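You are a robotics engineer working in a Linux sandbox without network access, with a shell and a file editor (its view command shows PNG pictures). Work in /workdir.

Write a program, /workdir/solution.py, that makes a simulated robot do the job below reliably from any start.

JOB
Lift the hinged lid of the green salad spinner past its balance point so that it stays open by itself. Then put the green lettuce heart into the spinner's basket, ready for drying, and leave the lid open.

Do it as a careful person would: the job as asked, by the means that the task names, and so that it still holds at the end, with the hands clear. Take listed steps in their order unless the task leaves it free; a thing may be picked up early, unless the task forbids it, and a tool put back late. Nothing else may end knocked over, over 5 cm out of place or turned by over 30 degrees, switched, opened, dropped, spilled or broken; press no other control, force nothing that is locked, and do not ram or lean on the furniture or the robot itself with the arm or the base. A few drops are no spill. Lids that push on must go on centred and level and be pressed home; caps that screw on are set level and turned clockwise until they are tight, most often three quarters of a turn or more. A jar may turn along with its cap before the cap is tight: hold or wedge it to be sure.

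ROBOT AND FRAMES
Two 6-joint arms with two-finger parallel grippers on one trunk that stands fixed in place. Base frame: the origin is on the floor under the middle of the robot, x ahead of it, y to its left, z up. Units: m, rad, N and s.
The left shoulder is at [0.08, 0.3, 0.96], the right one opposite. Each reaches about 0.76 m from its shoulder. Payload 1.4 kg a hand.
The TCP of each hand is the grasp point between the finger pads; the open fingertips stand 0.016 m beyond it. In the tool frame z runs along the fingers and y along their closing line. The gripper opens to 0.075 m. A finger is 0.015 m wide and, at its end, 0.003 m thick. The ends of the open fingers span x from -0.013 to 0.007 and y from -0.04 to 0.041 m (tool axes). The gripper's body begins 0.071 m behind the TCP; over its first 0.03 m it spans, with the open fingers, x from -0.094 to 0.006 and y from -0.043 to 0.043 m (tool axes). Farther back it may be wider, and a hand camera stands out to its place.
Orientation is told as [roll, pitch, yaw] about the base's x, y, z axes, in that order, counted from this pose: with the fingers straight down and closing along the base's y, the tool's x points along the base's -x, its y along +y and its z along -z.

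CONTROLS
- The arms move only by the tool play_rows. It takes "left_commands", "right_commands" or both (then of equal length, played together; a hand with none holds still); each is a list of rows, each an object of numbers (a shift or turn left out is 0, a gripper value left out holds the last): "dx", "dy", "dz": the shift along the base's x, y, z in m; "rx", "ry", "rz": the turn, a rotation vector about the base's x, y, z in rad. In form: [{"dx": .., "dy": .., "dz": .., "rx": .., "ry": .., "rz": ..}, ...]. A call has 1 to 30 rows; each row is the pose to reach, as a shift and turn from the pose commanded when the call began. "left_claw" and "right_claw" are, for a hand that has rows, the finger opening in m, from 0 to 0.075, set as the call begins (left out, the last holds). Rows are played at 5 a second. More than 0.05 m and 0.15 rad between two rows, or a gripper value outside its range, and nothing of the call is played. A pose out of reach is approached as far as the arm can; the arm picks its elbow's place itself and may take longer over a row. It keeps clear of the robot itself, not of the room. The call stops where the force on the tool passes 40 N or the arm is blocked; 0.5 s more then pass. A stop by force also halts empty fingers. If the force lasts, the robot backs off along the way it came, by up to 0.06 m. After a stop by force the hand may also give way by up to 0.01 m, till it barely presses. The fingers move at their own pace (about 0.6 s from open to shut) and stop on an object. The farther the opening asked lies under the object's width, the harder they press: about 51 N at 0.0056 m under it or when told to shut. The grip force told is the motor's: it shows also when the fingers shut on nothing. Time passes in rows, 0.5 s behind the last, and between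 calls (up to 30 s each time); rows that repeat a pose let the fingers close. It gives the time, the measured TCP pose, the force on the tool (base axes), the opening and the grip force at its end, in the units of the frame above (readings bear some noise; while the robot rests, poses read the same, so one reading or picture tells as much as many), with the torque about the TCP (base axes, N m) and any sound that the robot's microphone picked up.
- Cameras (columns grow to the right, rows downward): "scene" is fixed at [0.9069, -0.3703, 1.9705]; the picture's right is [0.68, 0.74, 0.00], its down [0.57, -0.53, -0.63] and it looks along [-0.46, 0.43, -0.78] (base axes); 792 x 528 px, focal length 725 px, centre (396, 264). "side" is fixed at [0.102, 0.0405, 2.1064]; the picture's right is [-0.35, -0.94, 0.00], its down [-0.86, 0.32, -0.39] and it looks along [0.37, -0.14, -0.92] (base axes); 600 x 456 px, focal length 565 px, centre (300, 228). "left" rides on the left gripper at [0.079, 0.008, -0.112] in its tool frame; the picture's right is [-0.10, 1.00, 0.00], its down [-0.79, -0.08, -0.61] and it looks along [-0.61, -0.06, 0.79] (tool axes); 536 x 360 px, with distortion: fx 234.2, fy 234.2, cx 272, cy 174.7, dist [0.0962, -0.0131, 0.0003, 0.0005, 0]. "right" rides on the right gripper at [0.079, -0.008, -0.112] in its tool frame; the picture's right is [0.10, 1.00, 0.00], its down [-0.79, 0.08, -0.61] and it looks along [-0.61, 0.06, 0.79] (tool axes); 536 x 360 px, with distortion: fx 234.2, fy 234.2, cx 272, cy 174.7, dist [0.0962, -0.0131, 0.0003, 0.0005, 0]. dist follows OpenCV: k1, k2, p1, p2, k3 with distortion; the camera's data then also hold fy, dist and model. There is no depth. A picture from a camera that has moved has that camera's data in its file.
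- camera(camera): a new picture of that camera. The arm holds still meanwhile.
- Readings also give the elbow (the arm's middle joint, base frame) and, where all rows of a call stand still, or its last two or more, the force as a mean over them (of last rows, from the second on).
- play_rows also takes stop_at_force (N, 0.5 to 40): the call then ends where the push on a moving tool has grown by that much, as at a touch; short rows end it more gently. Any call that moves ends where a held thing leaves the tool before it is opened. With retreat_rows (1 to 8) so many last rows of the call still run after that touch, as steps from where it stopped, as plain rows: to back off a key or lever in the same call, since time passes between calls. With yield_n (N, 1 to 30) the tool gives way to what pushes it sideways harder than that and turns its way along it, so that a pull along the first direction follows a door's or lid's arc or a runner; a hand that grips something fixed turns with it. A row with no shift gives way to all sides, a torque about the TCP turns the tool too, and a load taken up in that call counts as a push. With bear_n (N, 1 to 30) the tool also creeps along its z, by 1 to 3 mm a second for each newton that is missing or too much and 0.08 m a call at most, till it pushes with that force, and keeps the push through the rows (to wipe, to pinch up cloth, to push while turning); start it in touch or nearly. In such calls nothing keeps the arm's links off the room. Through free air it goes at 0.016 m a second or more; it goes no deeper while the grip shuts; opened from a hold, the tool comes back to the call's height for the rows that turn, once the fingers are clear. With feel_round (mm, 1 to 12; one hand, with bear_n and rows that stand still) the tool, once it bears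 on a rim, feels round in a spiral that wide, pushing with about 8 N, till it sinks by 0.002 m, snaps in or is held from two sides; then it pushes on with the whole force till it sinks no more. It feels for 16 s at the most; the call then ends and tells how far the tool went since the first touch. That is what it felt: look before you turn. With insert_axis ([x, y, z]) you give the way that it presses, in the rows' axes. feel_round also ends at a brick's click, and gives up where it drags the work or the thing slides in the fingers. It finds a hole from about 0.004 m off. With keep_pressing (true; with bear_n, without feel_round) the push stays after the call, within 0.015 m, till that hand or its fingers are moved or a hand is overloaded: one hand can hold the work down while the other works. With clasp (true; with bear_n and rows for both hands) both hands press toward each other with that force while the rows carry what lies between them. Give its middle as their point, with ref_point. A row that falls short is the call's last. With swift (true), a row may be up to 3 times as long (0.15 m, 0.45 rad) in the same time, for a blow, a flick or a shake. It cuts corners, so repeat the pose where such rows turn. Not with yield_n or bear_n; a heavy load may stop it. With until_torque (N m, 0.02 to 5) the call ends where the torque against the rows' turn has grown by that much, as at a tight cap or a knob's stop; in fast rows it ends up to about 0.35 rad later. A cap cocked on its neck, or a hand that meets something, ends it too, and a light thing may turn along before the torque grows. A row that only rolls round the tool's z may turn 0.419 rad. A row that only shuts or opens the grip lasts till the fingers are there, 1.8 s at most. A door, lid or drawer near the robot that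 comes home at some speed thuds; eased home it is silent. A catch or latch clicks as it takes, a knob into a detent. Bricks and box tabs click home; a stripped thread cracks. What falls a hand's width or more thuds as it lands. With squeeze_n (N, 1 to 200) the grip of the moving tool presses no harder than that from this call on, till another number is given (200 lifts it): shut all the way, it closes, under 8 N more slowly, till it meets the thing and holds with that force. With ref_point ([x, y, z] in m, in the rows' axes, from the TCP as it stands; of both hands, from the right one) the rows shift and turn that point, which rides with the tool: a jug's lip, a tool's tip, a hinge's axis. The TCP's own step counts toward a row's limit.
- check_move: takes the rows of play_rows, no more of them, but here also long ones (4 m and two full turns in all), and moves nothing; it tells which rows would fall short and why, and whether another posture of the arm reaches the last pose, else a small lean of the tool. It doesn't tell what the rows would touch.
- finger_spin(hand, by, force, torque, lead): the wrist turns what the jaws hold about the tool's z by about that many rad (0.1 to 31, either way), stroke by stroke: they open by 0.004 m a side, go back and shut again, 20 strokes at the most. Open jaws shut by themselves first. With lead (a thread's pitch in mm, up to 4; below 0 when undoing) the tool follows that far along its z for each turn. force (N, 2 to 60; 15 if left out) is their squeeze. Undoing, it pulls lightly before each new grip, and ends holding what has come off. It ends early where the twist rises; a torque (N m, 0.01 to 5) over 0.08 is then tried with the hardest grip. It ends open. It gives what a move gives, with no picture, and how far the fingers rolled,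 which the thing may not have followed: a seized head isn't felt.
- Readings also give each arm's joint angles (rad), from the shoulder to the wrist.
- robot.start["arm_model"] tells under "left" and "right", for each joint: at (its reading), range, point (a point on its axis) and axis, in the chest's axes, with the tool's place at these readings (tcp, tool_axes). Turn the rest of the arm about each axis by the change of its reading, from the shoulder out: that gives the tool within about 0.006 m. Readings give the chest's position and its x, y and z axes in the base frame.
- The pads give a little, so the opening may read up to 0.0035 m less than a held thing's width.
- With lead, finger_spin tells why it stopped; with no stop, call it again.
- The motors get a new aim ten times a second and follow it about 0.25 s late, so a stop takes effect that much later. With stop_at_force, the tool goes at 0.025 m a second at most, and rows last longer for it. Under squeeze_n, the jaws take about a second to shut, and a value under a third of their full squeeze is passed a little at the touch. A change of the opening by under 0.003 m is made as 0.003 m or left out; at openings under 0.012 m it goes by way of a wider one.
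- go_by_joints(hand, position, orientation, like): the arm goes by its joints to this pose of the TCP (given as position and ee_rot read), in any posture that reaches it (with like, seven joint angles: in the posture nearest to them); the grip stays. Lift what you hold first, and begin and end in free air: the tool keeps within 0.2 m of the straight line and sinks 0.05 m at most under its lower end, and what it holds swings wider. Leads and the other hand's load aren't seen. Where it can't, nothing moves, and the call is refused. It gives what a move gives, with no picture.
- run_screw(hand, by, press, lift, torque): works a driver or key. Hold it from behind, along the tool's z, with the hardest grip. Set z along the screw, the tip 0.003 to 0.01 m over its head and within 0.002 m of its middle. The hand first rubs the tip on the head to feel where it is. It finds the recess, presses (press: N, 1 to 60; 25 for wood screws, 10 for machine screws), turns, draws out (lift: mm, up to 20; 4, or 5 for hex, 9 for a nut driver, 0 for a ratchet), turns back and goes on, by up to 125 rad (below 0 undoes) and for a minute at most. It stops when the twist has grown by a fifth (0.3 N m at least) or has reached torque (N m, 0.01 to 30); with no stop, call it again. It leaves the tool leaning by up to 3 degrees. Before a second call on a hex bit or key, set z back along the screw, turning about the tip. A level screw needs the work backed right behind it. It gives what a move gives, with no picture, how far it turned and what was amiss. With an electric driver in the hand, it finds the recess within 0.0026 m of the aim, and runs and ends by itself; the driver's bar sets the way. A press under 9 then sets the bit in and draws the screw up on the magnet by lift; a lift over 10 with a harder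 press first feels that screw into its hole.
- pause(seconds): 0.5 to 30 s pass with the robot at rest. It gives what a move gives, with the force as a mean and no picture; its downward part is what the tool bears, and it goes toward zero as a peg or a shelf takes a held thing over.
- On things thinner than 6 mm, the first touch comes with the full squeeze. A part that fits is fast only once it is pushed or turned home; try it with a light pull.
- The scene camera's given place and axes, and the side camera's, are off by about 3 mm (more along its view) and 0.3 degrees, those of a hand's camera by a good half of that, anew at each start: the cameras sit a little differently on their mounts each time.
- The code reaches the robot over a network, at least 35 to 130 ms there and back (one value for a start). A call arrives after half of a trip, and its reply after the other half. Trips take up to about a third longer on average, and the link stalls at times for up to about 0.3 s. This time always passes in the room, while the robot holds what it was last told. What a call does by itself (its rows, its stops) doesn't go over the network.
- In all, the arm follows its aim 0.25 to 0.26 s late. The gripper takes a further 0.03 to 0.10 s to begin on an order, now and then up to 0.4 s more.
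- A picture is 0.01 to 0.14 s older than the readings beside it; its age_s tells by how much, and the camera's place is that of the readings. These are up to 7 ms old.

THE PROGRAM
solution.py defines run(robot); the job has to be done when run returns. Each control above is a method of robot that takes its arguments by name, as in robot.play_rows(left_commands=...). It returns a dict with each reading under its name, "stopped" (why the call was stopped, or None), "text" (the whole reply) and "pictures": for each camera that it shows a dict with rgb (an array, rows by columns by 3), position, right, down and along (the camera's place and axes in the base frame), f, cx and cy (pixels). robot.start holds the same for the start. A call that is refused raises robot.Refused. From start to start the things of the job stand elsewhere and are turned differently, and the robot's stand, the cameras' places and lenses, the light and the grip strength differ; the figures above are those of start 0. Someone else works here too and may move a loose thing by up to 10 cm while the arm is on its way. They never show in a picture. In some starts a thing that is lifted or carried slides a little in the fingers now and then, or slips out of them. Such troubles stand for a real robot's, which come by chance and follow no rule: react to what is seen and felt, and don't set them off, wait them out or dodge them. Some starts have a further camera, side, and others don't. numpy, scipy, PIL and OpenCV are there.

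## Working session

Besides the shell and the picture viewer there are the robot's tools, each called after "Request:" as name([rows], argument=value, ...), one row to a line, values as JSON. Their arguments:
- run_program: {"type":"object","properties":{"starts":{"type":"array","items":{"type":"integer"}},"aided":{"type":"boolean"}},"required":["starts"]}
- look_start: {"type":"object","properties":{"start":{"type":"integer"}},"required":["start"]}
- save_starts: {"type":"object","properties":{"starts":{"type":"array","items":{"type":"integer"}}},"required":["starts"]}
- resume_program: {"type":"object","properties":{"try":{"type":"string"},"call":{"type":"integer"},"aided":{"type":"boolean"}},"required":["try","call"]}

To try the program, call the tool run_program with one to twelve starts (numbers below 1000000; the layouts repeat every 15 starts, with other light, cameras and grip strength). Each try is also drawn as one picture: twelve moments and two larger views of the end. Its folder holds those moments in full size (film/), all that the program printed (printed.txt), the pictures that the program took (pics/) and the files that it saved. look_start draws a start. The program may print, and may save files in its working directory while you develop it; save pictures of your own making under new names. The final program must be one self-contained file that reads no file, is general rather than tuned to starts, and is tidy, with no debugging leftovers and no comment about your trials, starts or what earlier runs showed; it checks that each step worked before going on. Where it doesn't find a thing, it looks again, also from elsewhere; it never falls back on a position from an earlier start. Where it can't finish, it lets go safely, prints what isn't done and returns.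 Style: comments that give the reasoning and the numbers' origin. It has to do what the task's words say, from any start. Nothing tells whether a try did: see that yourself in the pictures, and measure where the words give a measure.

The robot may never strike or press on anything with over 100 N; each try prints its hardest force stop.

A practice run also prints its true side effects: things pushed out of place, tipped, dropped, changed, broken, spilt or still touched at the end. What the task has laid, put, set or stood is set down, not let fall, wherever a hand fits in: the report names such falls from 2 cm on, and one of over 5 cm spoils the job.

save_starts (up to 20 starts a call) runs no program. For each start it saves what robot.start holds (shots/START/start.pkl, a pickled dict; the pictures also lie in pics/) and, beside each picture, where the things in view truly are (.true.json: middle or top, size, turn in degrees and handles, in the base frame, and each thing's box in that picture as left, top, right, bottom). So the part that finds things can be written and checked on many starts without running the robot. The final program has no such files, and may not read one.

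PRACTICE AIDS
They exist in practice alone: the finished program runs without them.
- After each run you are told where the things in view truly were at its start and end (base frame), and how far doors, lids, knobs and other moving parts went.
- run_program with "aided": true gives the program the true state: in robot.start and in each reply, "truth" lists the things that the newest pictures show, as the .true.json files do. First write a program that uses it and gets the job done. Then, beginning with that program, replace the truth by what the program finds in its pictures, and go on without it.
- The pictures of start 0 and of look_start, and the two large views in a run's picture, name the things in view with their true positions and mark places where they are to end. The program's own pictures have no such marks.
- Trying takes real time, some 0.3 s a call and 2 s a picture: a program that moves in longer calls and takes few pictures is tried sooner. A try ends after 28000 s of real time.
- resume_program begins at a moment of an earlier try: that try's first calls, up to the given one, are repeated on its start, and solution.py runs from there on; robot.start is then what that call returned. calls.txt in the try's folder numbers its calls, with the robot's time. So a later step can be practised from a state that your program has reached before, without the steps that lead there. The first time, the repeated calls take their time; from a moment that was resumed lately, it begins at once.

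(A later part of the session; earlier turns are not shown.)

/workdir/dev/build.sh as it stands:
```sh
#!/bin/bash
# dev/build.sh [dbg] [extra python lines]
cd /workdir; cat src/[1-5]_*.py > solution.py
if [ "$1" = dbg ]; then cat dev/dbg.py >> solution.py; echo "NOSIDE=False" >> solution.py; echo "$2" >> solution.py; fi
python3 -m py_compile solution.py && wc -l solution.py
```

```bash
cd /workdir && cat src/3_arm.py; sed -n 95,195p src/2_vision.py
```

```text
# ---------------------------------------------------------------- moving
class Setback(Exception):
    """A step did not work. The job is taken up again from what can be seen then."""


# The longest step (m, rad) from one row to the next; rows are 0.2 s apart.
BRISK, CARRYING, SLOW = (0.035, 0.13), (0.02, 0.08), (0.008, 0.04)


class Arm:
    """Works in read joints; the belief turns true poses into them and back."""

    def __init__(self, robot, hand, belief):
        self.robot, self.hand, self.belief = robot, hand, belief
        tcp, tool = self.read(robot.start)
        place, axes = camera_pose(robot.start["pictures"][hand])
        self.mount = (place - tcp) @ tool, tool.T @ axes
        self.first_posture = self.q
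        self.lead = np.zeros(6)  # how far the command has got ahead of the joints since then

    def read(self, reply):
        tcp = np.array(reply[self.hand + "_position"], float)
        tool = Rot.from_euler("xyz", reply[self.hand + "_ee_rot"]).as_matrix() @ DOWN
        self.q, self.gap = inverse(self.hand, tcp, tool)[0], reply[self.hand + "_finger_gap"]
        return tcp, tool

    def read_camera(self, picture):
        """A picture comes without readings, but its camera's place tells them."""
        place, axes = camera_pose(picture)
        tool = axes @ self.mount[1].T
        self.q = inverse(self.hand, place - tool @ self.mount[0], tool)[0]

    def pose(self):
        return true_pose(self.hand, self.q, self.belief.x)

    def joints(self, tcp, tool):
        """Joints for true poses, and their margin (rad) to the nearest limit or to a stretched arm."""
        error = self.belief.x[ERRORS[self.hand]]
        q, bend = inverse(self.hand, tcp - error[6:], tool)
        q = q - error[:6]
        return q, np.minimum(np.minimum(q - Q_LOW, Q_HIGH - q).min(-1), (bend - 0.25) / 2)

    def leaning(self, tcp, tool):
        """Joints that reach this point with the tool leaning outward no more than the wrist needs."""
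        turn, leans = rot("z", bearing(self.hand, tcp)), np.arange(0, 60, 2) * DEG
        q, margin = self.joints(tcp, turn @ rot("y", -leans) @ turn.T @ tool)
        return np.clip(q[np.argmax(np.minimum(margin, 0.05) - 0.05 * leans)], Q_LOW, Q_HIGH)

    def spheres(self, q, gap):
        error = self.belief.x[ERRORS[self.hand]]
        centres, radii = body(self.hand, q + error[:6], gap)
        return centres + error[6:], radii

    def play(self, postures, claw=None, **options):
        """Plays one row for each posture. The rows count from the pose read, not from the pose
        commanded, so that the arm's sag, which lies between the two, is made up for by itself.

        Gives the number of rows played: a call ends early at a row that is out of reach."""
        if claw is not None:
            options[self.hand + "_claw"] = claw
        before = self.q
        here, tool = forward(self.hand, before)[:2]
        tcps, tools = forward(self.hand, np.array(postures))[:2]
        steps = np.c_[tcps - here, Rot.from_matrix(tools @ tool.T).as_rotvec()]
        rows = [dict(zip(("dx", "dy", "dz", "rx", "ry", "rz"), step)) for step in steps.tolist()]
        try:
            reply = self.robot.play_rows(**{self.hand + "_commands": rows}, **options)
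        except self.robot.Refused as why:
            raise Setback(f"a move of the {self.hand} arm was refused: {why}")
        self.read(reply)
        self.belief.arm_moved(self.hand, length(self.q - before))
        if reply["stopped"]:
            raise Setback(f"the {self.hand} arm was stopped: {reply['stopped']}")
        if "out of reach" in reply["text"]:
            return length(np.array(postures) - self.q).argmin() + 1
        self.lead = self.lead + postures[-1] - self.q
        return len(postures)

    def follow(self, postures, pace, calls=6):
        """Goes through these postures, evenly in the joints from one to the next."""
        corners = np.r_[[self.q], postures]
        fine = np.linspace(corners[:-1], corners[1:], 40, endpoint=False, axis=1).reshape(-1, 6)
        fine = np.r_[fine, corners[-1:]]
        tcps, tools = forward(self.hand, fine)[:2]
        turns = Rot.from_matrix(tools[1:] @ np.swapaxes(tools[:-1], 1, 2)).magnitude()
        rows = np.r_[0, np.cumsum(np.maximum(length(np.diff(tcps, axis=0)) / pace[0], turns / pace[1]) + 1e-9)]
        at = np.linspace(0, rows[-1], int(rows[-1]) + 2)[1:]
        way = np.stack([np.interp(at, rows, joint) for joint in fine.T], 1)
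        played = self.play(way[:30])  # a call takes no more rows
        # Rows that fell short at the very end are a joint's limit, and trying again wouldn't help.
        if len(way) > (30 if played == 30 else played + 2):
            if calls == 1:
                raise Setback(f"the {self.hand} arm doesn't get along its way")
            self.follow(way[played:], pace, calls - 1)

    def trace(self, tcps, tools, pace=SLOW, within=None):
        """Goes through true poses. Friction leaves the tool up to 0.01 m short of the last one, so
        it is aimed at again until it is within the distance asked. Where aiming again gains nothing,
        the tool touches something, and more of it would only wind up the soft joints."""
        postures, margins = self.joints(np.reshape(tcps, (-1, 3)), np.reshape(tools, (-1, 3, 3)))
        if margins.min() < -0.02:
            raise Setback(f"the {self.hand} arm can't reach a pose it needs")
        postures = np.clip(postures, Q_LOW, Q_HIGH)
        self.follow(postures, pace)
        before = self.q + 1
        for _ in range(0 if within is None else 3):
            goal, now, then = forward(self.hand, np.array([postures[-1], self.q, before]))[0]
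            if length(goal - now) < within or length(now - then) < 0.2 * length(goal - now):
                break
            before = self.q
            self.follow(postures[-1:], SLOW)

    def shift(self, by, pace=SLOW):
        """Moves straight by this much."""
        tcp, tool = self.pose()
        self.follow([self.leaning(tcp + share * by, tool) for share in (0.25, 0.5, 0.75, 1)], pace)

    def back_off(self, distance, pace=SLOW):
        self.shift(-distance * self.pose()[1][:, 2], pace)

    def relax(self, lead):
        """Takes back the lead that the command has gained by pushing. Otherwise the wound-up joints
        would go on pushing while the hand draws back."""
        self.follow([self.q + lead - self.lead], SLOW)

    def hold_still(self):
        self.play([self.q] * 5)

    def grip(self, force):
        """Under a force limit the jaws take a second or two to shut."""
        self.play([self.q] * 10, claw=0.0, squeeze_n=force)

    def set_gap(self, gap):
        self.play([self.q] * 4, claw=gap)

    def open(self):
        if self.gap < OPEN - 0.002:
            self.set_gap(OPEN)
    def cover_spheres(self, centres, radii):
        """The 0.012 more closes the gaps between the spheres and allows for the arm's error."""
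        for pixel, depth, radius in zip(self.project(centres), self.depth(centres), radii + 0.012):
            if depth > radius:
                cv2.circle(self.blind, (int(pixel[0]), int(pixel[1])), int(self.f[0] * radius / depth), 1, -1)

    def outline(self, corners, *parts):
        """Samples, 4 px apart, on the outline of convex parts (lists of corners' indices).

        Gives for each part the weights that mix the corners into its samples, and their outward
        normals. Samples that lie within another part are left out."""
        pixels = self.project(corners).astype(np.float32)
        hulls = [part[cv2.convexHull(pixels[part], returnPoints=False)[:, 0]] for part in parts]
        result = []
        for hull in hulls:
            following = np.roll(hull, -1)
            sides = pixels[following] - pixels[hull]
            spans = np.minimum(length(sides), 300) + 1e-6
            along = np.arange(2, spans.sum() - 1e-3, 4.0)
            side = np.searchsorted(np.cumsum(spans), along)
            rest = ((np.cumsum(spans)[side] - along) / spans[side])[:, None]
            mix = np.eye(len(corners))[hull[side]] * rest + np.eye(len(corners))[following[side]] * (1 - rest)
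            normals = sides[side][:, ::-1] * (1, -1) / (length(sides[side])[:, None] + 1e-9)
            keep = np.array([all(cv2.pointPolygonTest(pixels[other], tuple(at), True) < -1.5
                                 for other in hulls if other is not hull) for at in mix @ pixels], bool)
            keep &= self.depth(mix @ corners) > 0.02
            result.append((mix[keep], normals[keep]))
        return result

    def edges(self, kind, pixels, normals, reach, tolerance, blind):
        """How far along each normal the nearest edge of that kind lies; NaN where there is none."""
        steps = np.arange(-reach - 2.5, reach + 2.6, 0.5)
        line = pixels[:, None] + normals[:, None] * steps[:, None]
        level = sample(self.levels[kind], line)
        drop = level[:, 3:-7] - level[:, 7:-3]  # over 2 px, outward
        green, hidden = sample(self.green, line), sample(blind, line)
        inside, outside = green[:, :-10], green[:, 10:]
        if kind in ("paint", "leaf"):  # from green to anything else; a shaded edge shows its colour farther in
            good = np.fmax(inside, sample(self.green, line[:, :-10] - tolerance * normals[:, None])) > GREEN
            if kind == "leaf":
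                good |= (level[:, :-10] > -78) & (drop > 10)
            good &= (outside < GREEN) & (drop > 4)
        elif kind == "white":          # from the white basket to something at least a tenth darker
            good = (np.abs(inside + 0.04) < 0.08) & (drop > 0.1)
        else:                          # between two shades of green
            drop = np.abs(drop)
            good = (inside > GREEN) & (outside > GREEN) & (drop > 0.06)
        good &= (hidden[:, 5:-5] == 0) & (drop >= np.roll(drop, 1, 1)) & (drop >= np.roll(drop, -1, 1))
        nearest = np.where(good, np.abs(steps[5:-5]), np.inf).argmin(1)
        return np.where(good.any(1), steps[5:-5][nearest], np.nan)

    def match(self, mask, blind, inside, outside):
        """For each guess, how well its inside points fall on the mask and its outside points beside it.

        1 is perfect; what is hidden counts neither for nor against."""
        votes = np.where(blind > 0, np.nan, mask).astype(np.float32)
        on, beside = (np.concatenate([sample(votes, self.project(points[i:i + 20000]))
                                      for i in range(0, len(points), 20000)]) for points in (inside, outside))
        return np.nan_to_num(2 * on - 1).mean(1) - np.nan_to_num(beside).mean(1)


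# ---------------------------------------------------------------- the filter
class Belief:
    """Mean x and covariance of the state."""

    def __init__(self):
        self.x, self.cov = np.zeros(39), np.zeros((39, 39))
        for camera in ("scene", "side"):  # 3 mm and 0.3 degrees off, as the robot's description says
            self.loosen(ERRORS[camera], [0.003] * 3 + [0.3 * DEG] * 3)

    def loosen(self, block, spread):
        self.cov[block, block] += np.diag(np.square(spread))

    def reset(self, block, mean, spread):
        self.x[block] = mean
        self.cov[block, :] = self.cov[:, block] = 0
        self.loosen(block, spread)

    def doubt_arm(self, hand, q):
        """Makes an arm's error as uncertain as it is before any look. The joints' offsets make up the
        2 to 6 degrees at the hand, but cancel at the TCP to some 4 mm when the fingers point down, as
        they do in the posture q."""
        block = ERRORS[hand]
        shift = (forward(hand, q)[0] - forward(hand, q + 1e-4 * np.eye(6))[0]).T / 1e-4
        effect = np.r_[np.eye(6), shift] * np.array([0.7, 0.5, 0.9, 3.2, 1.5, 2.2]) * DEG
        self.reset(block, self.x[block], [0] * 6 + [0.004] * 3)
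        self.cov[block, block] += effect @ effect.T

    def arm_moved(self, hand, angle):
        """Play and flex change with the posture, by about 1.5 mm and 0.4 degrees for a rad."""
        self.loosen(ERRORS[hand], np.sqrt(angle) * np.array([0] * 3 + [0.3 * DEG] * 3 + [0.0012] * 3))

    def measure(self, thing, view, x, reach):
        """Samples the thing's outline in one view and seeks the edges that go with it.

        Gives the edges' distances (px), their slopes by the state, the distance that still counts
        as a hit, the number of hits that would be full support, and how far edges were sought."""
        view.aim(x)
        corners = thing.corners(x, view)
        blind = thing.blind(view).astype(np.float32)
        contours = [c for c in thing.contours(view, corners, x) if len(c[1])]
```

```bash
cd /workdir && cat src/4_plan.py
```

```text
# ---------------------------------------------------------------- planning
def lack(value, wanted, scale):
    """The cost of having less than is wanted, at the worst point of a path: 1 for a lack of one scale."""
    return (np.maximum(wanted - value.reshape(len(value), -1).min(1), 0) / scale) ** 2


def minimise(cost, bounds, count=400, rounds=20):
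    """Differential evolution. The cost takes a stack of guesses; gives the best and its cost."""
    random = np.random.default_rng(0)
    low, high = np.array(bounds, float).T
    guesses = random.uniform(low, high, (4 * count, len(low)))
    costs = cost(guesses)
    for _ in range(rounds):
        best = np.argsort(costs)[:count // 5]
        guesses, costs = guesses[best], costs[best]
        a, b, c = (guesses[random.integers(n, size=count)] for n in (len(best) // 3, len(best), len(best)))
        young = np.clip(a + random.uniform(0.2, 0.9, (count, 1)) * (b - c), low, high)
        guesses, costs = np.r_[guesses, young], np.r_[costs, cost(young)]
    return guesses[costs.argmin()], costs.min()


def refine(cost, guess):
    """Goes downhill from a guess."""
    def with_slope(p):
        costs = cost(np.r_[[p], p + 1e-3 * np.eye(len(p))])
        return costs[0], (costs[1:] - costs[0]) / 1e-3

    return optimize.minimize(with_slope, guess, jac=True, method="BFGS", options={"maxiter": 40}).x


def narrowed(bounds, near):
    """Bounds for mending a plan rather than making a new one."""
    low, high = np.array(bounds, float).T
    return np.c_[np.maximum(low, near - 0.06 * (high - low)), np.minimum(high, near + 0.06 * (high - low))]


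def way_out(hand, tcp, tool, back, up, lean):
    """Poses (n, k) that leave n poses by k steps back along the fingers and up. Higher up the wrist
    can't bend so far down, so the tool leans outward by the angles given."""
    turn = rot("z", bearing(hand, tcp))[:, None]
    tcps = tcp[:, None] - back[..., None] * tool[:, None, :, 2] + vector(0, 0, up)
    return tcps, turn @ rot("y", -lean) @ np.swapaxes(turn, -1, -2) @ tool[:, None]


# The handle is held at this lid angle while the other hand goes under the lid; the opening, 0.08 m
# high there, takes the shut fingers with 0.025 m to spare above them.
HANDOVER, HEADROOM = 32 * DEG, 9 * DEG
LID_AIM = 98 * DEG  # the balance point is near 88 degrees, but the hinge's friction holds the lid there
# The lettuce is gripped a little towards its stem. At its middle it leaves each finger only 0.004 m;
# much farther out, its weight swings it round in so light a grip.
GRIP_AT = -0.012

Plan = namedtuple("Plan", "cost arm values")


class Planner:
    """Chooses poses by the belief as it stands. A plan is a few numbers from which the poses follow,
    so that they move along with every later correction of the belief."""
    PLACING = [(5 * DEG, 70 * DEG), (-45 * DEG, 45 * DEG), (-115 * DEG, 115 * DEG),  # tilt, side, roll
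               (-0.04, 0.04), (-0.04, 0.04), (0.001, 0.045),  # the lettuce's x and y in the basket, its drop
               (0.015, 0.05), (0, 40 * DEG)]                  # the way out: back, lean
    PICKING = [(-0.02, 0.0), (-35 * DEG, 70 * DEG), (-45 * DEG, 45 * DEG),   # along its axis, pitch, roll
               (0, 30 * DEG)]                                                # lean on the way out

    def __init__(self, arms, spinner, lettuce):
        self.arms, self.spinner, self.lettuce = arms, spinner, lettuce

    def other(self, arm):
        return next(other for other in self.arms.values() if other is not arm)

    def to_spinner(self, points):
        """Distance from the spinner without its lid, taken as solid."""
        state = self.spinner.state
        solid = signed_distance(length(points[..., :2] - state[:2]) - BOWL_RADIUS, points[..., 2] - BOWL_TOP)
        return np.minimum(solid, to_wall(points, state))

    def free_room(self, arm, q):
        """How far an arm and its load stay from each obstacle (last axis), for moves through the air."""
        centres, radii = arm.spheres(q, OPEN)
        other, room = self.other(arm), []
        if self.lettuce.holder == arm.hand:
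            tcp, tool = true_pose(arm.hand, q, arm.belief.x)
            core = placed(tcp, tool, placed(*self.lettuce.in_tool(arm.belief.x), CORE))
            centres, radii = np.concatenate([centres, core], -2), np.r_[radii, CORE_RADII]
            room.append(self.to_spinner(tcp - (0, 0, 0.04)) - 0.02)  # where it gets to if it swings down
        distances = [signed_distance(SEARCH_X[0] - centres[..., 0], centres[..., 2] - CLUTTER),
                     to_spheres(centres, *other.spheres(other.q, other.gap))]
        if self.spinner.known:
            distances += [self.to_spinner(centres), to_lid(centres, self.spinner.state)]
        else:  # it could be anywhere on the table
            distances.append(signed_distance(SEARCH_X[0] + 0.1 - centres[..., 0], centres[..., 2] - BOWL_TOP - 0.04))
        return vector(*room, *((distance - radii).min(-1) for distance in distances))

    def fall_risk(self, arm, q):
        """The cost of carrying the lettuce along paths. It rolls about as far as it falls, so it is to
        stay low till it is near the basket, and well within the table, whose edge lies 0.23 m before
        the spinner's axis."""
        tcp, tool = true_pose(arm.hand, q, arm.belief.x)
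        middle = tcp + apply(tool, self.lettuce.in_tool(arm.belief.x)[0])
        offset, fall = middle[..., :2] - self.spinner.state[:2], middle[..., 2] - TABLE - LYING
        outside = np.clip(length(offset) / BOWL_RADIUS, 0, 1) ** 2
        risk = (fall / 0.15) ** 2 * (0.5 + outside + (np.maximum(-0.08 - offset[..., 0], 0) / 0.05) ** 2)
        steps = length(np.diff(middle, axis=1)) / 0.05 + length(np.diff(q, axis=1))
        return ((risk[:, 1:] + risk[:, :-1]) / 2 * steps).sum(1)

    def route(self, arm, goal):
        """Postures that lead to the goal: the straight line in the joints, bent by a half and a whole
        sine wave where it would come within 0.04 m of something. Only its ends may lie closer."""
        share = np.linspace(0, 1, 17)[:, None]
        line, waves = arm.q + share * (goal - arm.q), np.sin(np.pi * share * (1, 2))
        first, last = self.free_room(arm, line[[0, -1]])
        wanted = np.minimum(np.minimum(first + 0.15 * share, last + 0.15 * (1 - share)), 0.04)
        low, high = np.minimum(line, Q_LOW + 0.1), np.maximum(line, Q_HIGH - 0.1)

        def path(p):
            return np.clip(line + waves @ p.reshape(-1, 2, 6), low, high)

        def cost(p):
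            q = path(p)
            tight = np.maximum(wanted - self.free_room(arm, q), 0) / 0.006
            total = (tight ** 2).sum((1, 2)) + 16 * (np.diff(q, axis=1) ** 2).sum((1, 2))
            return total + (self.fall_risk(arm, q) if self.lettuce.holder == arm.hand else 0)

        if self.lettuce.holder != arm.hand and (self.free_room(arm, line) > wanted - 0.002).all():
            return [goal]
        way = path(refine(cost, minimise(cost, [(-0.7, 0.7)] * 6 + [(0, 0)] * 6, count=60, rounds=6)[0]))[0]
        if (self.free_room(arm, way) < wanted - 0.025).any():
            raise Setback(f"the {arm.hand} arm finds no free way")
        return way[1:]

    def viewpoint(self, arm, target, steep=40 * DEG):
        """A posture from which the hand camera sees the target from 0.3 m and this steeply from above.
        The picture's free part lies 15 degrees from the fingers' direction, and far to both sides."""
        def posture(p):
            tool = tool_axes(bearing(arm.hand, target), p[:, 0], p[:, 2], p[:, 1])
            sight = apply(tool @ rot("x", p[:, 3]), rot("y", -15 * DEG)[:, 2])
            return *arm.joints(target - p[:, 4:] * sight - apply(tool, arm.mount[0]), tool), sight

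        def cost(p):
            q, margin, sight = posture(p)
            return (lack(margin, 0.12, 0.02) + lack(self.free_room(arm, q), 0.06, 0.01)
                    + lack(-np.arcsin(sight[:, 2]), steep, 10 * DEG) + ((p[:, 4] - 0.3) / 0.06) ** 2
                    + p[:, 1] ** 2 * 4 + p[:, 2] ** 2 / 4 + p[:, 3] ** 2 * 4)

        bounds = [(0, 90 * DEG), (-40 * DEG, 40 * DEG), (-110 * DEG, 110 * DEG), (-35 * DEG, 35 * DEG), (0.2, 0.55)]
        return np.clip(posture(minimise(cost, bounds, count=200)[0][None])[0][0], Q_LOW + 0.03, Q_HIGH - 0.03)

    # The lid
    def lifting_poses(self, p, angles):
        """The handle is pinched by its ends. The jaws then close along the hinge, so the handle can
        turn between them, and the tool's tilt (p: with the lid shut, at the handover) is free."""
        state = self.spinner.state
        hinge, axes = lid_frame(state, angles)
        tools = tool_axes(state[2], p[..., :1] + (p[..., 1:] - p[..., :1]) * angles / HANDOVER)
        return np.broadcast_to(hinge + apply(axes, HANDLE + (0.002, 0, 0.003)), tools.shape[:-1]), tools

    def plan_lifting(self, arm):
        angles = np.array([0, 0, 0.5, 1, 1]) * HANDOVER
        back = np.array([0.06, 0, 0, 0, 0.07])[:, None]

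        def cost(p):
            tcps, tools = self.lifting_poses(p, angles)
            q, margin = arm.joints(tcps - back * tools[..., 2], tools)
            centres, radii = arm.spheres(q, 2 * HANDLE_HALF[1])
            return (lack(margin, 0.15, 0.05) + lack(to_lid(centres, self.spinner.state, angles) - radii, 0.007, 0.003)
                    + lack(self.to_spinner(centres) - radii, 0.012, 0.005) + (p[:, 1] - p[:, 0] - HANDOVER / 2) ** 2)

        values, value = minimise(cost, [(65 * DEG, 90 * DEG), (75 * DEG, 115 * DEG)], count=100, rounds=8)
        return Plan(value, arm, values)

    def pushing_poses(self, p, angles):
        """The shut fingertips bear on the lid's underside. p: their place on it (two numbers) and the
        tool's heading and tilt, first at the handover and then with the lid open, and its roll."""
        share = ((angles - HANDOVER) / (LID_AIM - HANDOVER)).clip(0, 1)[:, None]
        now = p[..., None, :4] * (1 - share) + p[..., None, 4:8] * share
        tools = tool_axes(now[..., 2], now[..., 3], p[..., 8:])
        hinge, axes = lid_frame(self.spinner.state, angles)
        # The tips make a face of 0.02 by 0.006 m, of which the corner nearest to the lid touches.
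        corner = np.abs((axes[:, None, :, 2] @ tools)[..., 0, :2]) @ (0.01, 0.003)
        touch = hinge + apply(axes, LID_MIDDLE + vector(now[..., 0], now[..., 1], -LID_HALF - corner))
        return touch - apply(tools, (-0.003, 0, FINGERTIP)), tools

    def plan_pushing(self, arm, lifter=None, first=HANDOVER):
        """first is the lid's angle while the hand goes under it; lifter, the spheres of what holds it."""
        lids = np.r_[first, first, np.linspace(first, LID_AIM, 5), LID_AIM]
        angles = lids - np.r_[HEADROOM, HEADROOM, np.zeros(6)]
        back = np.r_[0.08, np.zeros(6), 0.06][:, None]

        def cost(p):
            tcps, tools = self.pushing_poses(p, angles)
            q, margin = arm.joints(tcps - back * tools[..., 2], tools)
            centres, radii = arm.spheres(q, 0.0)
            to_the_lid = to_lid(centres, self.spinner.state, lids) - radii
            spot = p[:, :8].reshape(-1, 2, 4)[..., :2]
            total = (lack(margin, 0.15, 0.04) + lack(self.to_spinner(centres) - radii, 0.025, 0.008)
                     + lack(to_the_lid[:, :2], 0.02, 0.005) + lack(to_the_lid[:, 2:, BEHIND_TIPS], 0.014, 0.005)
                     + lack(to_the_lid[:, 2:, 4:8], 0.005, 0.003) + lack(LID_RADIUS - length(spot), 0.035, 0.008)
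                     # Far from the hinge and near the middle line the least force shoves the loose spinner.
                     + lack(-spot[..., 0], 0.05, 0.04) + (spot[..., 1] ** 2).sum(1) / 0.1 ** 2
                     + 0.2 * (length(np.diff(q, axis=1)) ** 2).sum(1))
            if lifter is not None:
                total += lack(to_spheres(centres[:, :3], *lifter) - radii, 0.04, 0.01)
            return total

        heading = bearing(arm.hand, self.spinner.state)
        end = [(-0.09, 0.03), (-0.09, 0.09), (heading - 0.9, heading + 0.9), (60 * DEG, 135 * DEG)]
        values, value = minimise(cost, end + end + [(-100 * DEG, 100 * DEG)], count=250)
        return Plan(value, arm, values)

    def plan_opening(self):
        """Plans for the lifting and the pushing hand, with the arms shared out in the better way."""
        options = []
        for arm in self.arms.values():
            lift = self.plan_lifting(arm)
            q = arm.joints(*self.lifting_poses(lift.values, np.array([HANDOVER])))[0][0]
            options.append((lift, self.plan_pushing(self.other(arm), arm.spheres(q, OPEN))))
        return min(options, key=lambda plans: plans[0].cost + plans[1].cost)

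    # The lettuce
    def placing_poses(self, arm, p, middle, axis):
        """From the pose that sets the lettuce down, out to the one over the basket.
        middle and axis are the lettuce's in tool axes."""
        state = self.spinner.state
        tool = tool_axes(bearing(arm.hand, state), p[:, 0], p[:, 2], p[:, 1])
        touching = FLOOR + resting_height(apply(tool, axis)[:, 2:])
        tcp = vector(state[0] + p[:, 3], state[1] + p[:, 4], touching + p[:, 5]) - apply(tool, middle)
        back, up = p[:, 6:7] * np.array([0, 0.5, 1, 1, 1, 1]), np.array([0, 0, 0, 0.035, 0.075, 0.125])
        return way_out(arm.hand, tcp, tool, back, up, p[:, 7:] * (back / 2 + up) / 0.15)

    def placing_faults(self, arm, p, middle, axis):
        """The margin of the joints, the room round the hand and round the lettuce, how far the
        lettuce's middle sinks when it is let go, and how steeply it rises from its stem then."""
        state = self.spinner.state
        tcps, tools = self.placing_poses(arm, p, middle, axis)
        q, margin = arm.joints(tcps, tools)
        centres, radii = arm.spheres(q, OPEN)
        # A fingertip that meets the floor does no harm, so the floor counts as 0.012 m lower.
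        over_floor = np.where(length(centres[..., :2] - state[:2]) < BOWL_RADIUS, centres[..., 2] - FLOOR + 0.012, 1)
        room = np.minimum(np.minimum(to_wall(centres, state), to_lid(centres, state)), over_floor) - radii
        core = placed(tcps, tools, (middle[..., None, :] + CORE[:, :1] * axis[..., None, :])[..., None, :, :])
        sinks = (tcps[:, 0] + apply(tools[:, 0], middle))[:, 2] - FLOOR - LYING
        lettuce_room = np.minimum(to_wall(core, state), to_lid(core, state)) - CORE_RADII
        return margin, room, lettuce_room, sinks, apply(tools[:, 0], axis)[:, 2]

    def placing_cost(self, *plan):
        """Stem first is a last resort: the thick end then lies in the open jaws, which can lift it upright."""
        margin, hand_room, lettuce_room, sinks, rise = self.placing_faults(*plan)
        return (lack(margin, 0.1, 0.03) + lack(hand_room, 0.016, 0.005) + lack(lettuce_room, 0.009, 0.005)
                + (sinks / 0.012) ** 2 + 10 * np.clip(rise / 0.3, 0, 1))

    def placing_bounds(self):
        """The hand fits with its camera to the left, to the right or below: each is tried for itself."""
        return [self.PLACING[:2] + [(low * DEG, high * DEG)] + self.PLACING[3:]
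                for low, high in ((-115, -40), (-40, 40), (40, 115))]

    def plan_placing(self, arm, middle, axis, near=None):
        ranges = self.placing_bounds() if near is None else [narrowed(self.PLACING, near.values)]
        found = [minimise(lambda p: self.placing_cost(arm, p, middle, axis), bounds, count=300) for bounds in ranges]
        values, value = min(found, key=lambda result: result[1])
        return Plan(value, arm, values)

    @staticmethod
    def grasp(p):
        """TCP and tool axes in the lettuce's frame. p[4] turns the camera to the stem (0) or away (pi).
        A rolled hand grips less deeply, or its lower finger would meet the table."""
        tool = rot("x", p[:, 2]) @ tool_axes(p[:, 4], p[:, 1])
        return vector(p[:, 0], 0, 0) - (0.002 + 0.01 * np.abs(p[:, 2:3])) * tool[..., 2], tool

    def in_grasp(self, p):
        """The lettuce's middle and axis in tool axes."""
        tcp, tool = self.grasp(p)
        return -apply(np.swapaxes(tool, 1, 2), tcp), tool[:, 0]

    def picking_poses(self, arm, p, lying=None):
        """From the grip out to the pose for the first close look."""
        middle, axes = self.lettuce.frame(self.lettuce.state * (1, 1, 1, 1, 0) if lying is None else lying)
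        tcp, tool = self.grasp(p)
        back = np.array([0, 0.025, 0.055, 0.11])
        return way_out(arm.hand, middle + apply(axes, tcp), axes @ tool, back, 0 * back, p[:, 3:4] * back / 0.11)

    def picking_cost(self, arm, p, lying=None):
        tcps, tools = self.picking_poses(arm, p, lying)
        q, margin = arm.joints(tcps, tools)
        centres, radii = arm.spheres(q, OPEN)
        frame = self.lettuce.frame(self.lettuce.state if lying is None else lying)
        core = placed(*frame, CORE)[..., None, None, :, :]
        to_lettuce = (length(centres[..., BEHIND_FINGERS, None, :] - core) - CORE_RADII).min(-1) - radii[BEHIND_FINGERS]
        to_spinner = np.minimum(self.to_spinner(centres), to_lid(centres, self.spinner.state)) - radii
        height = centres[..., 2] - radii
        # Other things lie on the table, though hardly within 0.1 m of the lettuce.
        afar = (length(centres[..., :2] - frame[0][..., None, None, :2]) > 0.1) & (centres[..., 0] > SEARCH_X[0])
        return (lack(margin, 0.1, 0.03) + lack(height[..., BEHIND_FINGERS][..., :-4], TABLE + 0.012, 0.003)
                + lack(height[..., :BEHIND_FINGERS.start], TABLE + 0.01, 0.004) + lack(to_spinner, 0.02, 0.006)
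                + lack(to_lettuce, 0.012, 0.005) + lack(np.where(afar, height, 2), CLUTTER, 0.025)
                + ((p[:, 0] - GRIP_AT) / 0.006) ** 2 + (p[:, 2] / (20 * DEG)) ** 2)

    def possible_grips(self):
        """The arms and flips with which the lettuce can be taken at all, the easiest first."""
        plans = []
        for arm in self.arms.values():
            for flip in (0, np.pi):
                values, value = minimise(lambda p: self.picking_cost(arm, p), self.PICKING + [(flip, flip)], 100, 12)
                plans.append(Plan(value, arm, values))
        plans = sorted((plan for plan in plans if plan.cost < 40), key=lambda plan: plan.cost)
        if not plans:
            raise Setback("no hand can get at the lettuce")
        return plans

    def plan_picking(self, grips):
        """The grip is chosen together with the way into the basket: the hand is nearly as big as
        the basket, and only some grips let the lettuce down to its floor."""
        best = None
        for least, arm, grip in grips:
            def cost(p):
                return self.picking_cost(arm, p) + self.placing_cost(arm, p[:, 5:], *self.in_grasp(p))

            for bounds in self.placing_bounds() if best is None or least < best.cost else []:
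                values, value = minimise(cost, self.PICKING + [(grip[4], grip[4])] + bounds, 300, 25)
                if best is None or value < best.cost:
                    best = Plan(value, arm, values)
        return best

    def plan_turning(self, grips, clutter):
        """A grip and a bare place where the lettuce can be laid so that it can be taken well there:
        from a slant, with the camera on the stem's side, which lets the leafy end go ahead into
        the basket. Values: the grip (5), x, y and yaw of the place, and the second grip (5)."""
        good = np.array([[GRIP_AT, 40 * DEG, 0, 0, 0]])
        middle, axis = self.in_grasp(good)
        placings = [self.plan_placing(arm, middle[0], axis[0]) for arm in self.arms.values()]
        last = min(placings, key=lambda plan: plan.cost)
        here, best = self.lettuce.state, None
        for _, arm, grip in grips[:2]:
            def cost(p):
                there = vector(p[:, 5], p[:, 6], TABLE + LYING, p[:, 7], 0)
                core = placed(*self.lettuce.frame(there), CORE)
                return (self.picking_cost(arm, p) + self.picking_cost(arm, p, there)
                        + self.picking_cost(last.arm, p[:, 8:], there) + clutter(core).max(1) * 10
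                        + lack(self.to_spinner(core) - CORE_RADII, 0.035, 0.008)
                        + (length(there[:, :2] - here[:2]) / 0.15) ** 2)

            place = [(max(here[0] - 0.3, SEARCH_X[0] + 0.12), here[0] + 0.05), (here[1] - 0.25, here[1] + 0.25)]
            second = [(GRIP_AT, GRIP_AT), (36 * DEG, 50 * DEG)] + self.PICKING[2:] + [(0, 0)]
            for turn in ((-np.pi, 0), (0, np.pi)):
                bounds = self.PICKING + [(grip[4], grip[4])] + place + [here[3] + np.array(turn)] + second
                values, value = minimise(cost, bounds, 300, 25)
                if best is None or value + last.cost < best.cost:
                    best = Plan(value + last.cost, arm, values)
        return best

    def plan_tipping(self, arm, on_end):
        """Poses that come to a standing lettuce, pinch its top just over the bowl, lean it by 35 degrees
        with the top over the basket's middle, and leave. Its stem holds it up to 14 degrees only."""
        state, (middle, axes) = self.spinner.state, self.lettuce.frame(on_end)
        share, back, top = np.array([[0, 0, 0.5, 1, 1]]).T, np.array([[0.08, 0, 0, 0, 0.08]]).T, 0.052
        xy = (middle + top * axes[:, 0])[:2] * (1 - share) + state[:2] * share

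        def poses(p):  # p: the tool's tilt, side and roll at the pinch and at the end
            now = p[:, None, :3] * (1 - share) + p[:, None, 3:] * share
            tools = tool_axes(bearing(arm.hand, state), now[..., 0], now[..., 2], now[..., 1])
            rise = apply(tools, axes[:, 0] @ tools[:, :1])[..., 2]
            height = FLOOR + resting_height(rise[..., None]) + top * rise
            return vector(*xy.T, height) - back * tools[..., 2], tools, rise

        def cost(p):
            tcps, tools, rise = poses(p)
            q, margin = arm.joints(tcps, tools)
            centres, radii = arm.spheres(q, OPEN)
            room = np.minimum(to_wall(centres, state), to_lid(centres, state)) - radii
            slope = tools[:, 0, 2, 1]  # of the jaws' closing line
            return (lack(margin, 0.1, 0.03) + lack(room, 0.014, 0.004) + (slope / 0.2) ** 2
                    + ((rise[:, -1] - np.cos(35 * DEG)) / 0.03) ** 2)

        values, value = minimise(cost, [(30 * DEG, 75 * DEG), (-45 * DEG, 45 * DEG), (-90 * DEG, 90 * DEG)] * 2)
        if value > 12:  # no room left
            raise Setback("no hand can get at the lettuce")
        return [part[0] for part in poses(values[None])[:2]]
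```

```bash
cd /workdir && cat dev/dbg.py; cat dev/sum.py; dev/build.sh dbg
```

```text
# ======== development hooks (not part of the final program)
import pickle, time, os, traceback
np.set_printoptions(precision=3,suppress=True,linewidth=220)
LOG=open('log.txt','w'); REC=[]; CNT=[0]
def log(*a): print(*a,file=LOG,flush=True)
def _overlay(thing,view,x0,x1,name):
    im=view.rgb[:,:,::-1].copy(); bl=None
    for x,col in ((x0,(255,255,0)),(x1,(255,0,255))):
        view.aim(x); c=thing.corners(x,view); bl=thing.blind(view)
        for kind,mix,nr in thing.contours(view,c,x):
            for u in view.project(mix@c): cv2.circle(im,(int(u[0]*8),int(u[1]*8)),7,col,-1,cv2.LINE_AA,3)
    cv2.drawContours(im,cv2.findContours(bl,cv2.RETR_LIST,cv2.CHAIN_APPROX_NONE)[0],-1,(0,0,255),1)
    os.makedirs('fits',exist_ok=True); cv2.imwrite('fits/'+name+'.jpg',im,[1,88])
_vi=View.__init__
def vi(s,name,picture,arms,x):
    _vi(s,name,picture,arms,x); s.rgb=np.asarray(picture['rgb']); s.id=len(REC)
    REC.append(dict(name=name,picture={k:v for k,v in picture.items() if k!='rgb'},png=cv2.imencode('.png',s.rgb)[1],q={h:(a.q,a.gap) for h,a in arms.items()},x=x.copy(),cov=JOB[0].belief.cov.copy(),holder=JOB[0].lettuce.holder,at=JOB[0].lettuce.gripped_at))
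View.__init__=vi
_fit=Belief.fit
def fit(s,thing,views):
    f=_fit(s,thing,views); CNT[0]+=1; sc=np.array([1e3,1e3,1/DEG,1/DEG]) if thing.block==SPINNER else np.array([1e3,1e3,1e3,1/DEG,1/DEG]); ex=''
    for v in views:
        _overlay(thing,v,s.x,f.x,'%03d_%s_%s'%(CNT[0],thing.name[:3],v.name))
        if v.name in BASE: ex+=' hand %s off %s'%(((true_pose(v.name,v.joints[v.name],f.x)[0]-true_pose(v.name,v.joints[v.name],s.x)[0])*1e3).round(1),(f.x[ERRORS[v.name]][:6]/DEG).round(1))
    log('  fit',CNT[0],thing.name[:7],[(v.name,v.id) for v in views],'sup',f.support.round(2),'sur %.0f'%f.surprise,(f.x[thing.block]*sc).round(1),'d',((f.x-s.x)[thing.block]*sc).round(1),ex)
    return f
Belief.fit=fit
def _wrap(cls,name,show=False):
    g=getattr(cls,name)
    def w(s,*a,**k):
        t=time.process_time()
        if not show: log(name,[x.hand if isinstance(x,Arm) else '' for x in a])
        try: r=g(s,*a,**k)
        except Setback as e: log('  !!',name,e); raise
        if show:
            for p in (r if isinstance(r,list) or not isinstance(r,Plan) else [r]): log('  ',name,p.arm.hand,'cost %.1f'%p.cost,p.values.round(3),'%.1fs'%(time.process_time()-t))
        return r
    setattr(cls,name,w)
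for n in 'tip_over clear_hands find_spinner open_lid survey_lid take_handle raise_lid lower_lid let_go_of_handle reach_under_lid push_lid_over locate_lettuce pick lay_on_table lay_in_basket let_go_of_lettuce look_into_basket put_back'.split():
    if hasattr(Job,n): _wrap(Job,n)
for n in 'plan_opening plan_picking plan_turning plan_placing'.split(): _wrap(Planner,n,True)
_pp=Planner.plan_placing
def pp(s,arm,middle,axis,near=None):
    p=_pp(s,arm,middle,axis,near); f=s.placing_faults(arm,p.values[None],middle,axis)
    log('      held',(middle*1e3).round(),axis.round(2),'margin %.2f room %.0f let %.0f sink %.0f'%(f[0].min(),f[1].min()*1e3,f[2].min()*1e3,f[3][0]*1e3)); return p
Planner.plan_placing=pp
_play=Arm.play
def play(s,postures,claw=None,**o):
    try: return _play(s,postures,claw,**o)
    finally:
        a,b=forward(s.hand,s.q),forward(s.hand,np.array(postures[-1])); r=LAST[0]
        log('    play',s.hand[0],len(postures),'t %.1f'%r['t'],'at',s.pose()[0],'err',((a[0]-b[0])*1e3).round(1),'%.1fdeg'%(Rot.from_matrix(a[1]@b[1].T).magnitude()/DEG),'gap',s.gap,'F',r[s.hand+'_force'],r['stopped'] or '',[l for l in r['text'].split('\n') if 'sound' in l.lower() or 'hear' in l.lower() or 'out of reach' in l] or '')
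Arm.play=play
LAST=[None]; JOB=[None]
_read=Arm.read
def read(s,reply): LAST[0]=reply; return _read(s,reply)
Arm.read=read
_ji=Job.__init__
def ji(s,robot):
    JOB[0]=s; _ji(s,robot)
    if os.environ.get('NOSIDE') or NOSIDE: s.fixed=['scene']
Job.__init__=ji
_sb=Lettuce.share_in_basket
def sb(s,v): r=_sb(s,v); log('  share',v.name,'%.2f'%r); return r
Lettuce.share_in_basket=sb
_run=run
def run(robot):
    try: _run(robot)
    except Exception: log(traceback.format_exc()); print(traceback.format_exc()[-700:])
    finally: pickle.dump(dict(rec=REC,start={k:v for k,v in robot.start.items() if k not in('pictures','truth')},mount={h:a.mount for h,a in JOB[0].arms.items()}),open('rec.pkl','wb'))
# own tests of the recoveries
DROP=None; SHIFT={}
_follow=Arm.follow
def follow(s,postures,pace,*a):
    global DROP
    names=[sys._getframe(i).f_code.co_name for i in range(1,4)]
    if DROP is not None and names==['go','go_to','lay_in_basket']:
        k=max(1,int(len(postures)*DROP)); DROP=None; _follow(s,postures[:k],pace); log('  DROP at',s.pose()[0]); s.set_gap(OPEN); s.set_gap(0.0); raise Setback('test drop')
    _follow(s,postures,pace,*a)
import sys
Arm.follow=follow
def _shifter(name):
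    g=getattr(Job,name)
    def w(s,*a,**k):
        if name in SHIFT:
            i,d=SHIFT.pop(name); s.belief.x[i:i+len(d)]+=d; log('  SHIFT',name,i,d)
        return g(s,*a,**k)
    setattr(Job,name,w)
for n in 'take_handle reach_under_lid pick lay_in_basket survey_lid'.split(): _shifter(n)
_oe=Lettuce.on_end_in_basket
def oe(s,v):
    global minimise
    m=minimise; got=[]
    def mm(*a,**k): r=m(*a,**k); got.append(round(float(r[1]),2)); return r
    minimise=mm
    try: r=_oe(s,v)
    finally: minimise=m
    log('  on_end',r,'lying/standing',got); return r
Lettuce.on_end_in_basket=oe
import sys,glob,re,numpy as np
for d in sorted(sum((glob.glob('/workdir/runs/%s*'%a) for a in sys.argv[1:]),[])):
    try: L=open(d+'/log.txt').read().split('\n')
    except: continue
    out=[]; step=''; low=[]; big=[]; gaps=[]
    for l in L:
        if l and not l.startswith(' '): step=l.split()[0]
        if '!!' in l or 'Error' in l or 'Traceback' in l: out.append(l.strip()[:110])
        m=re.match(r'  fit (\d+) (\w\w\w).*sup \[([^\]]*)\] sur (\d+)',l)
        if m:
            s=np.array(m[3].split(),float)
            if (s.max()<0.55 and step!='locate_lettuce') or int(m[4])>10: low.append('%s:%s %s %.2f/%s'%(m[1],m[2],step[:9],s.max(),m[4]))
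        m=re.match(r'   plan_(picking|turning) (\w)\w+ cost (\S+)',l)
        if m: out.append('%s %s %s'%(m[1][:4],m[2],m[3]))
        m=re.match(r'      held (\[.*?\]) (\[.*?\]) margin \S+ (.*)',l)
        if m and step=='lay_in_basket': out.append('held%s %.0f %s'%(re.sub(r'[ .]+',' ',m[1]),np.degrees(np.arcsin(np.clip(float(m[2][1:-1].split()[2]),-1,1))),m[3].replace('room','r').replace('let','l').replace('sink','s')))
        m=re.match(r'    play (\w) (\d+) t (\S+) at .* err \[([^\]]*)\] \S+ gap (\S+)',l)
        if m:
            e=np.linalg.norm(np.array(m[4].split(),float))
            if e>14 and step not in('push_lid_over',): big.append('%s@%s %.0f'%(step[:9],m[3],e))
            if step in('pick','lay_in_basket','lay_on_table') and float(m[5])<.074 and (not gaps or gaps[-1]!=m[5]): gaps.append(m[5])
        if 'share' in l: out.append(l.strip())
    print('==',d.split('/')[-1],'; '.join(out)); print('   low',low,'big',big,'gaps',' '.join(gaps))
1730 solution.py
```

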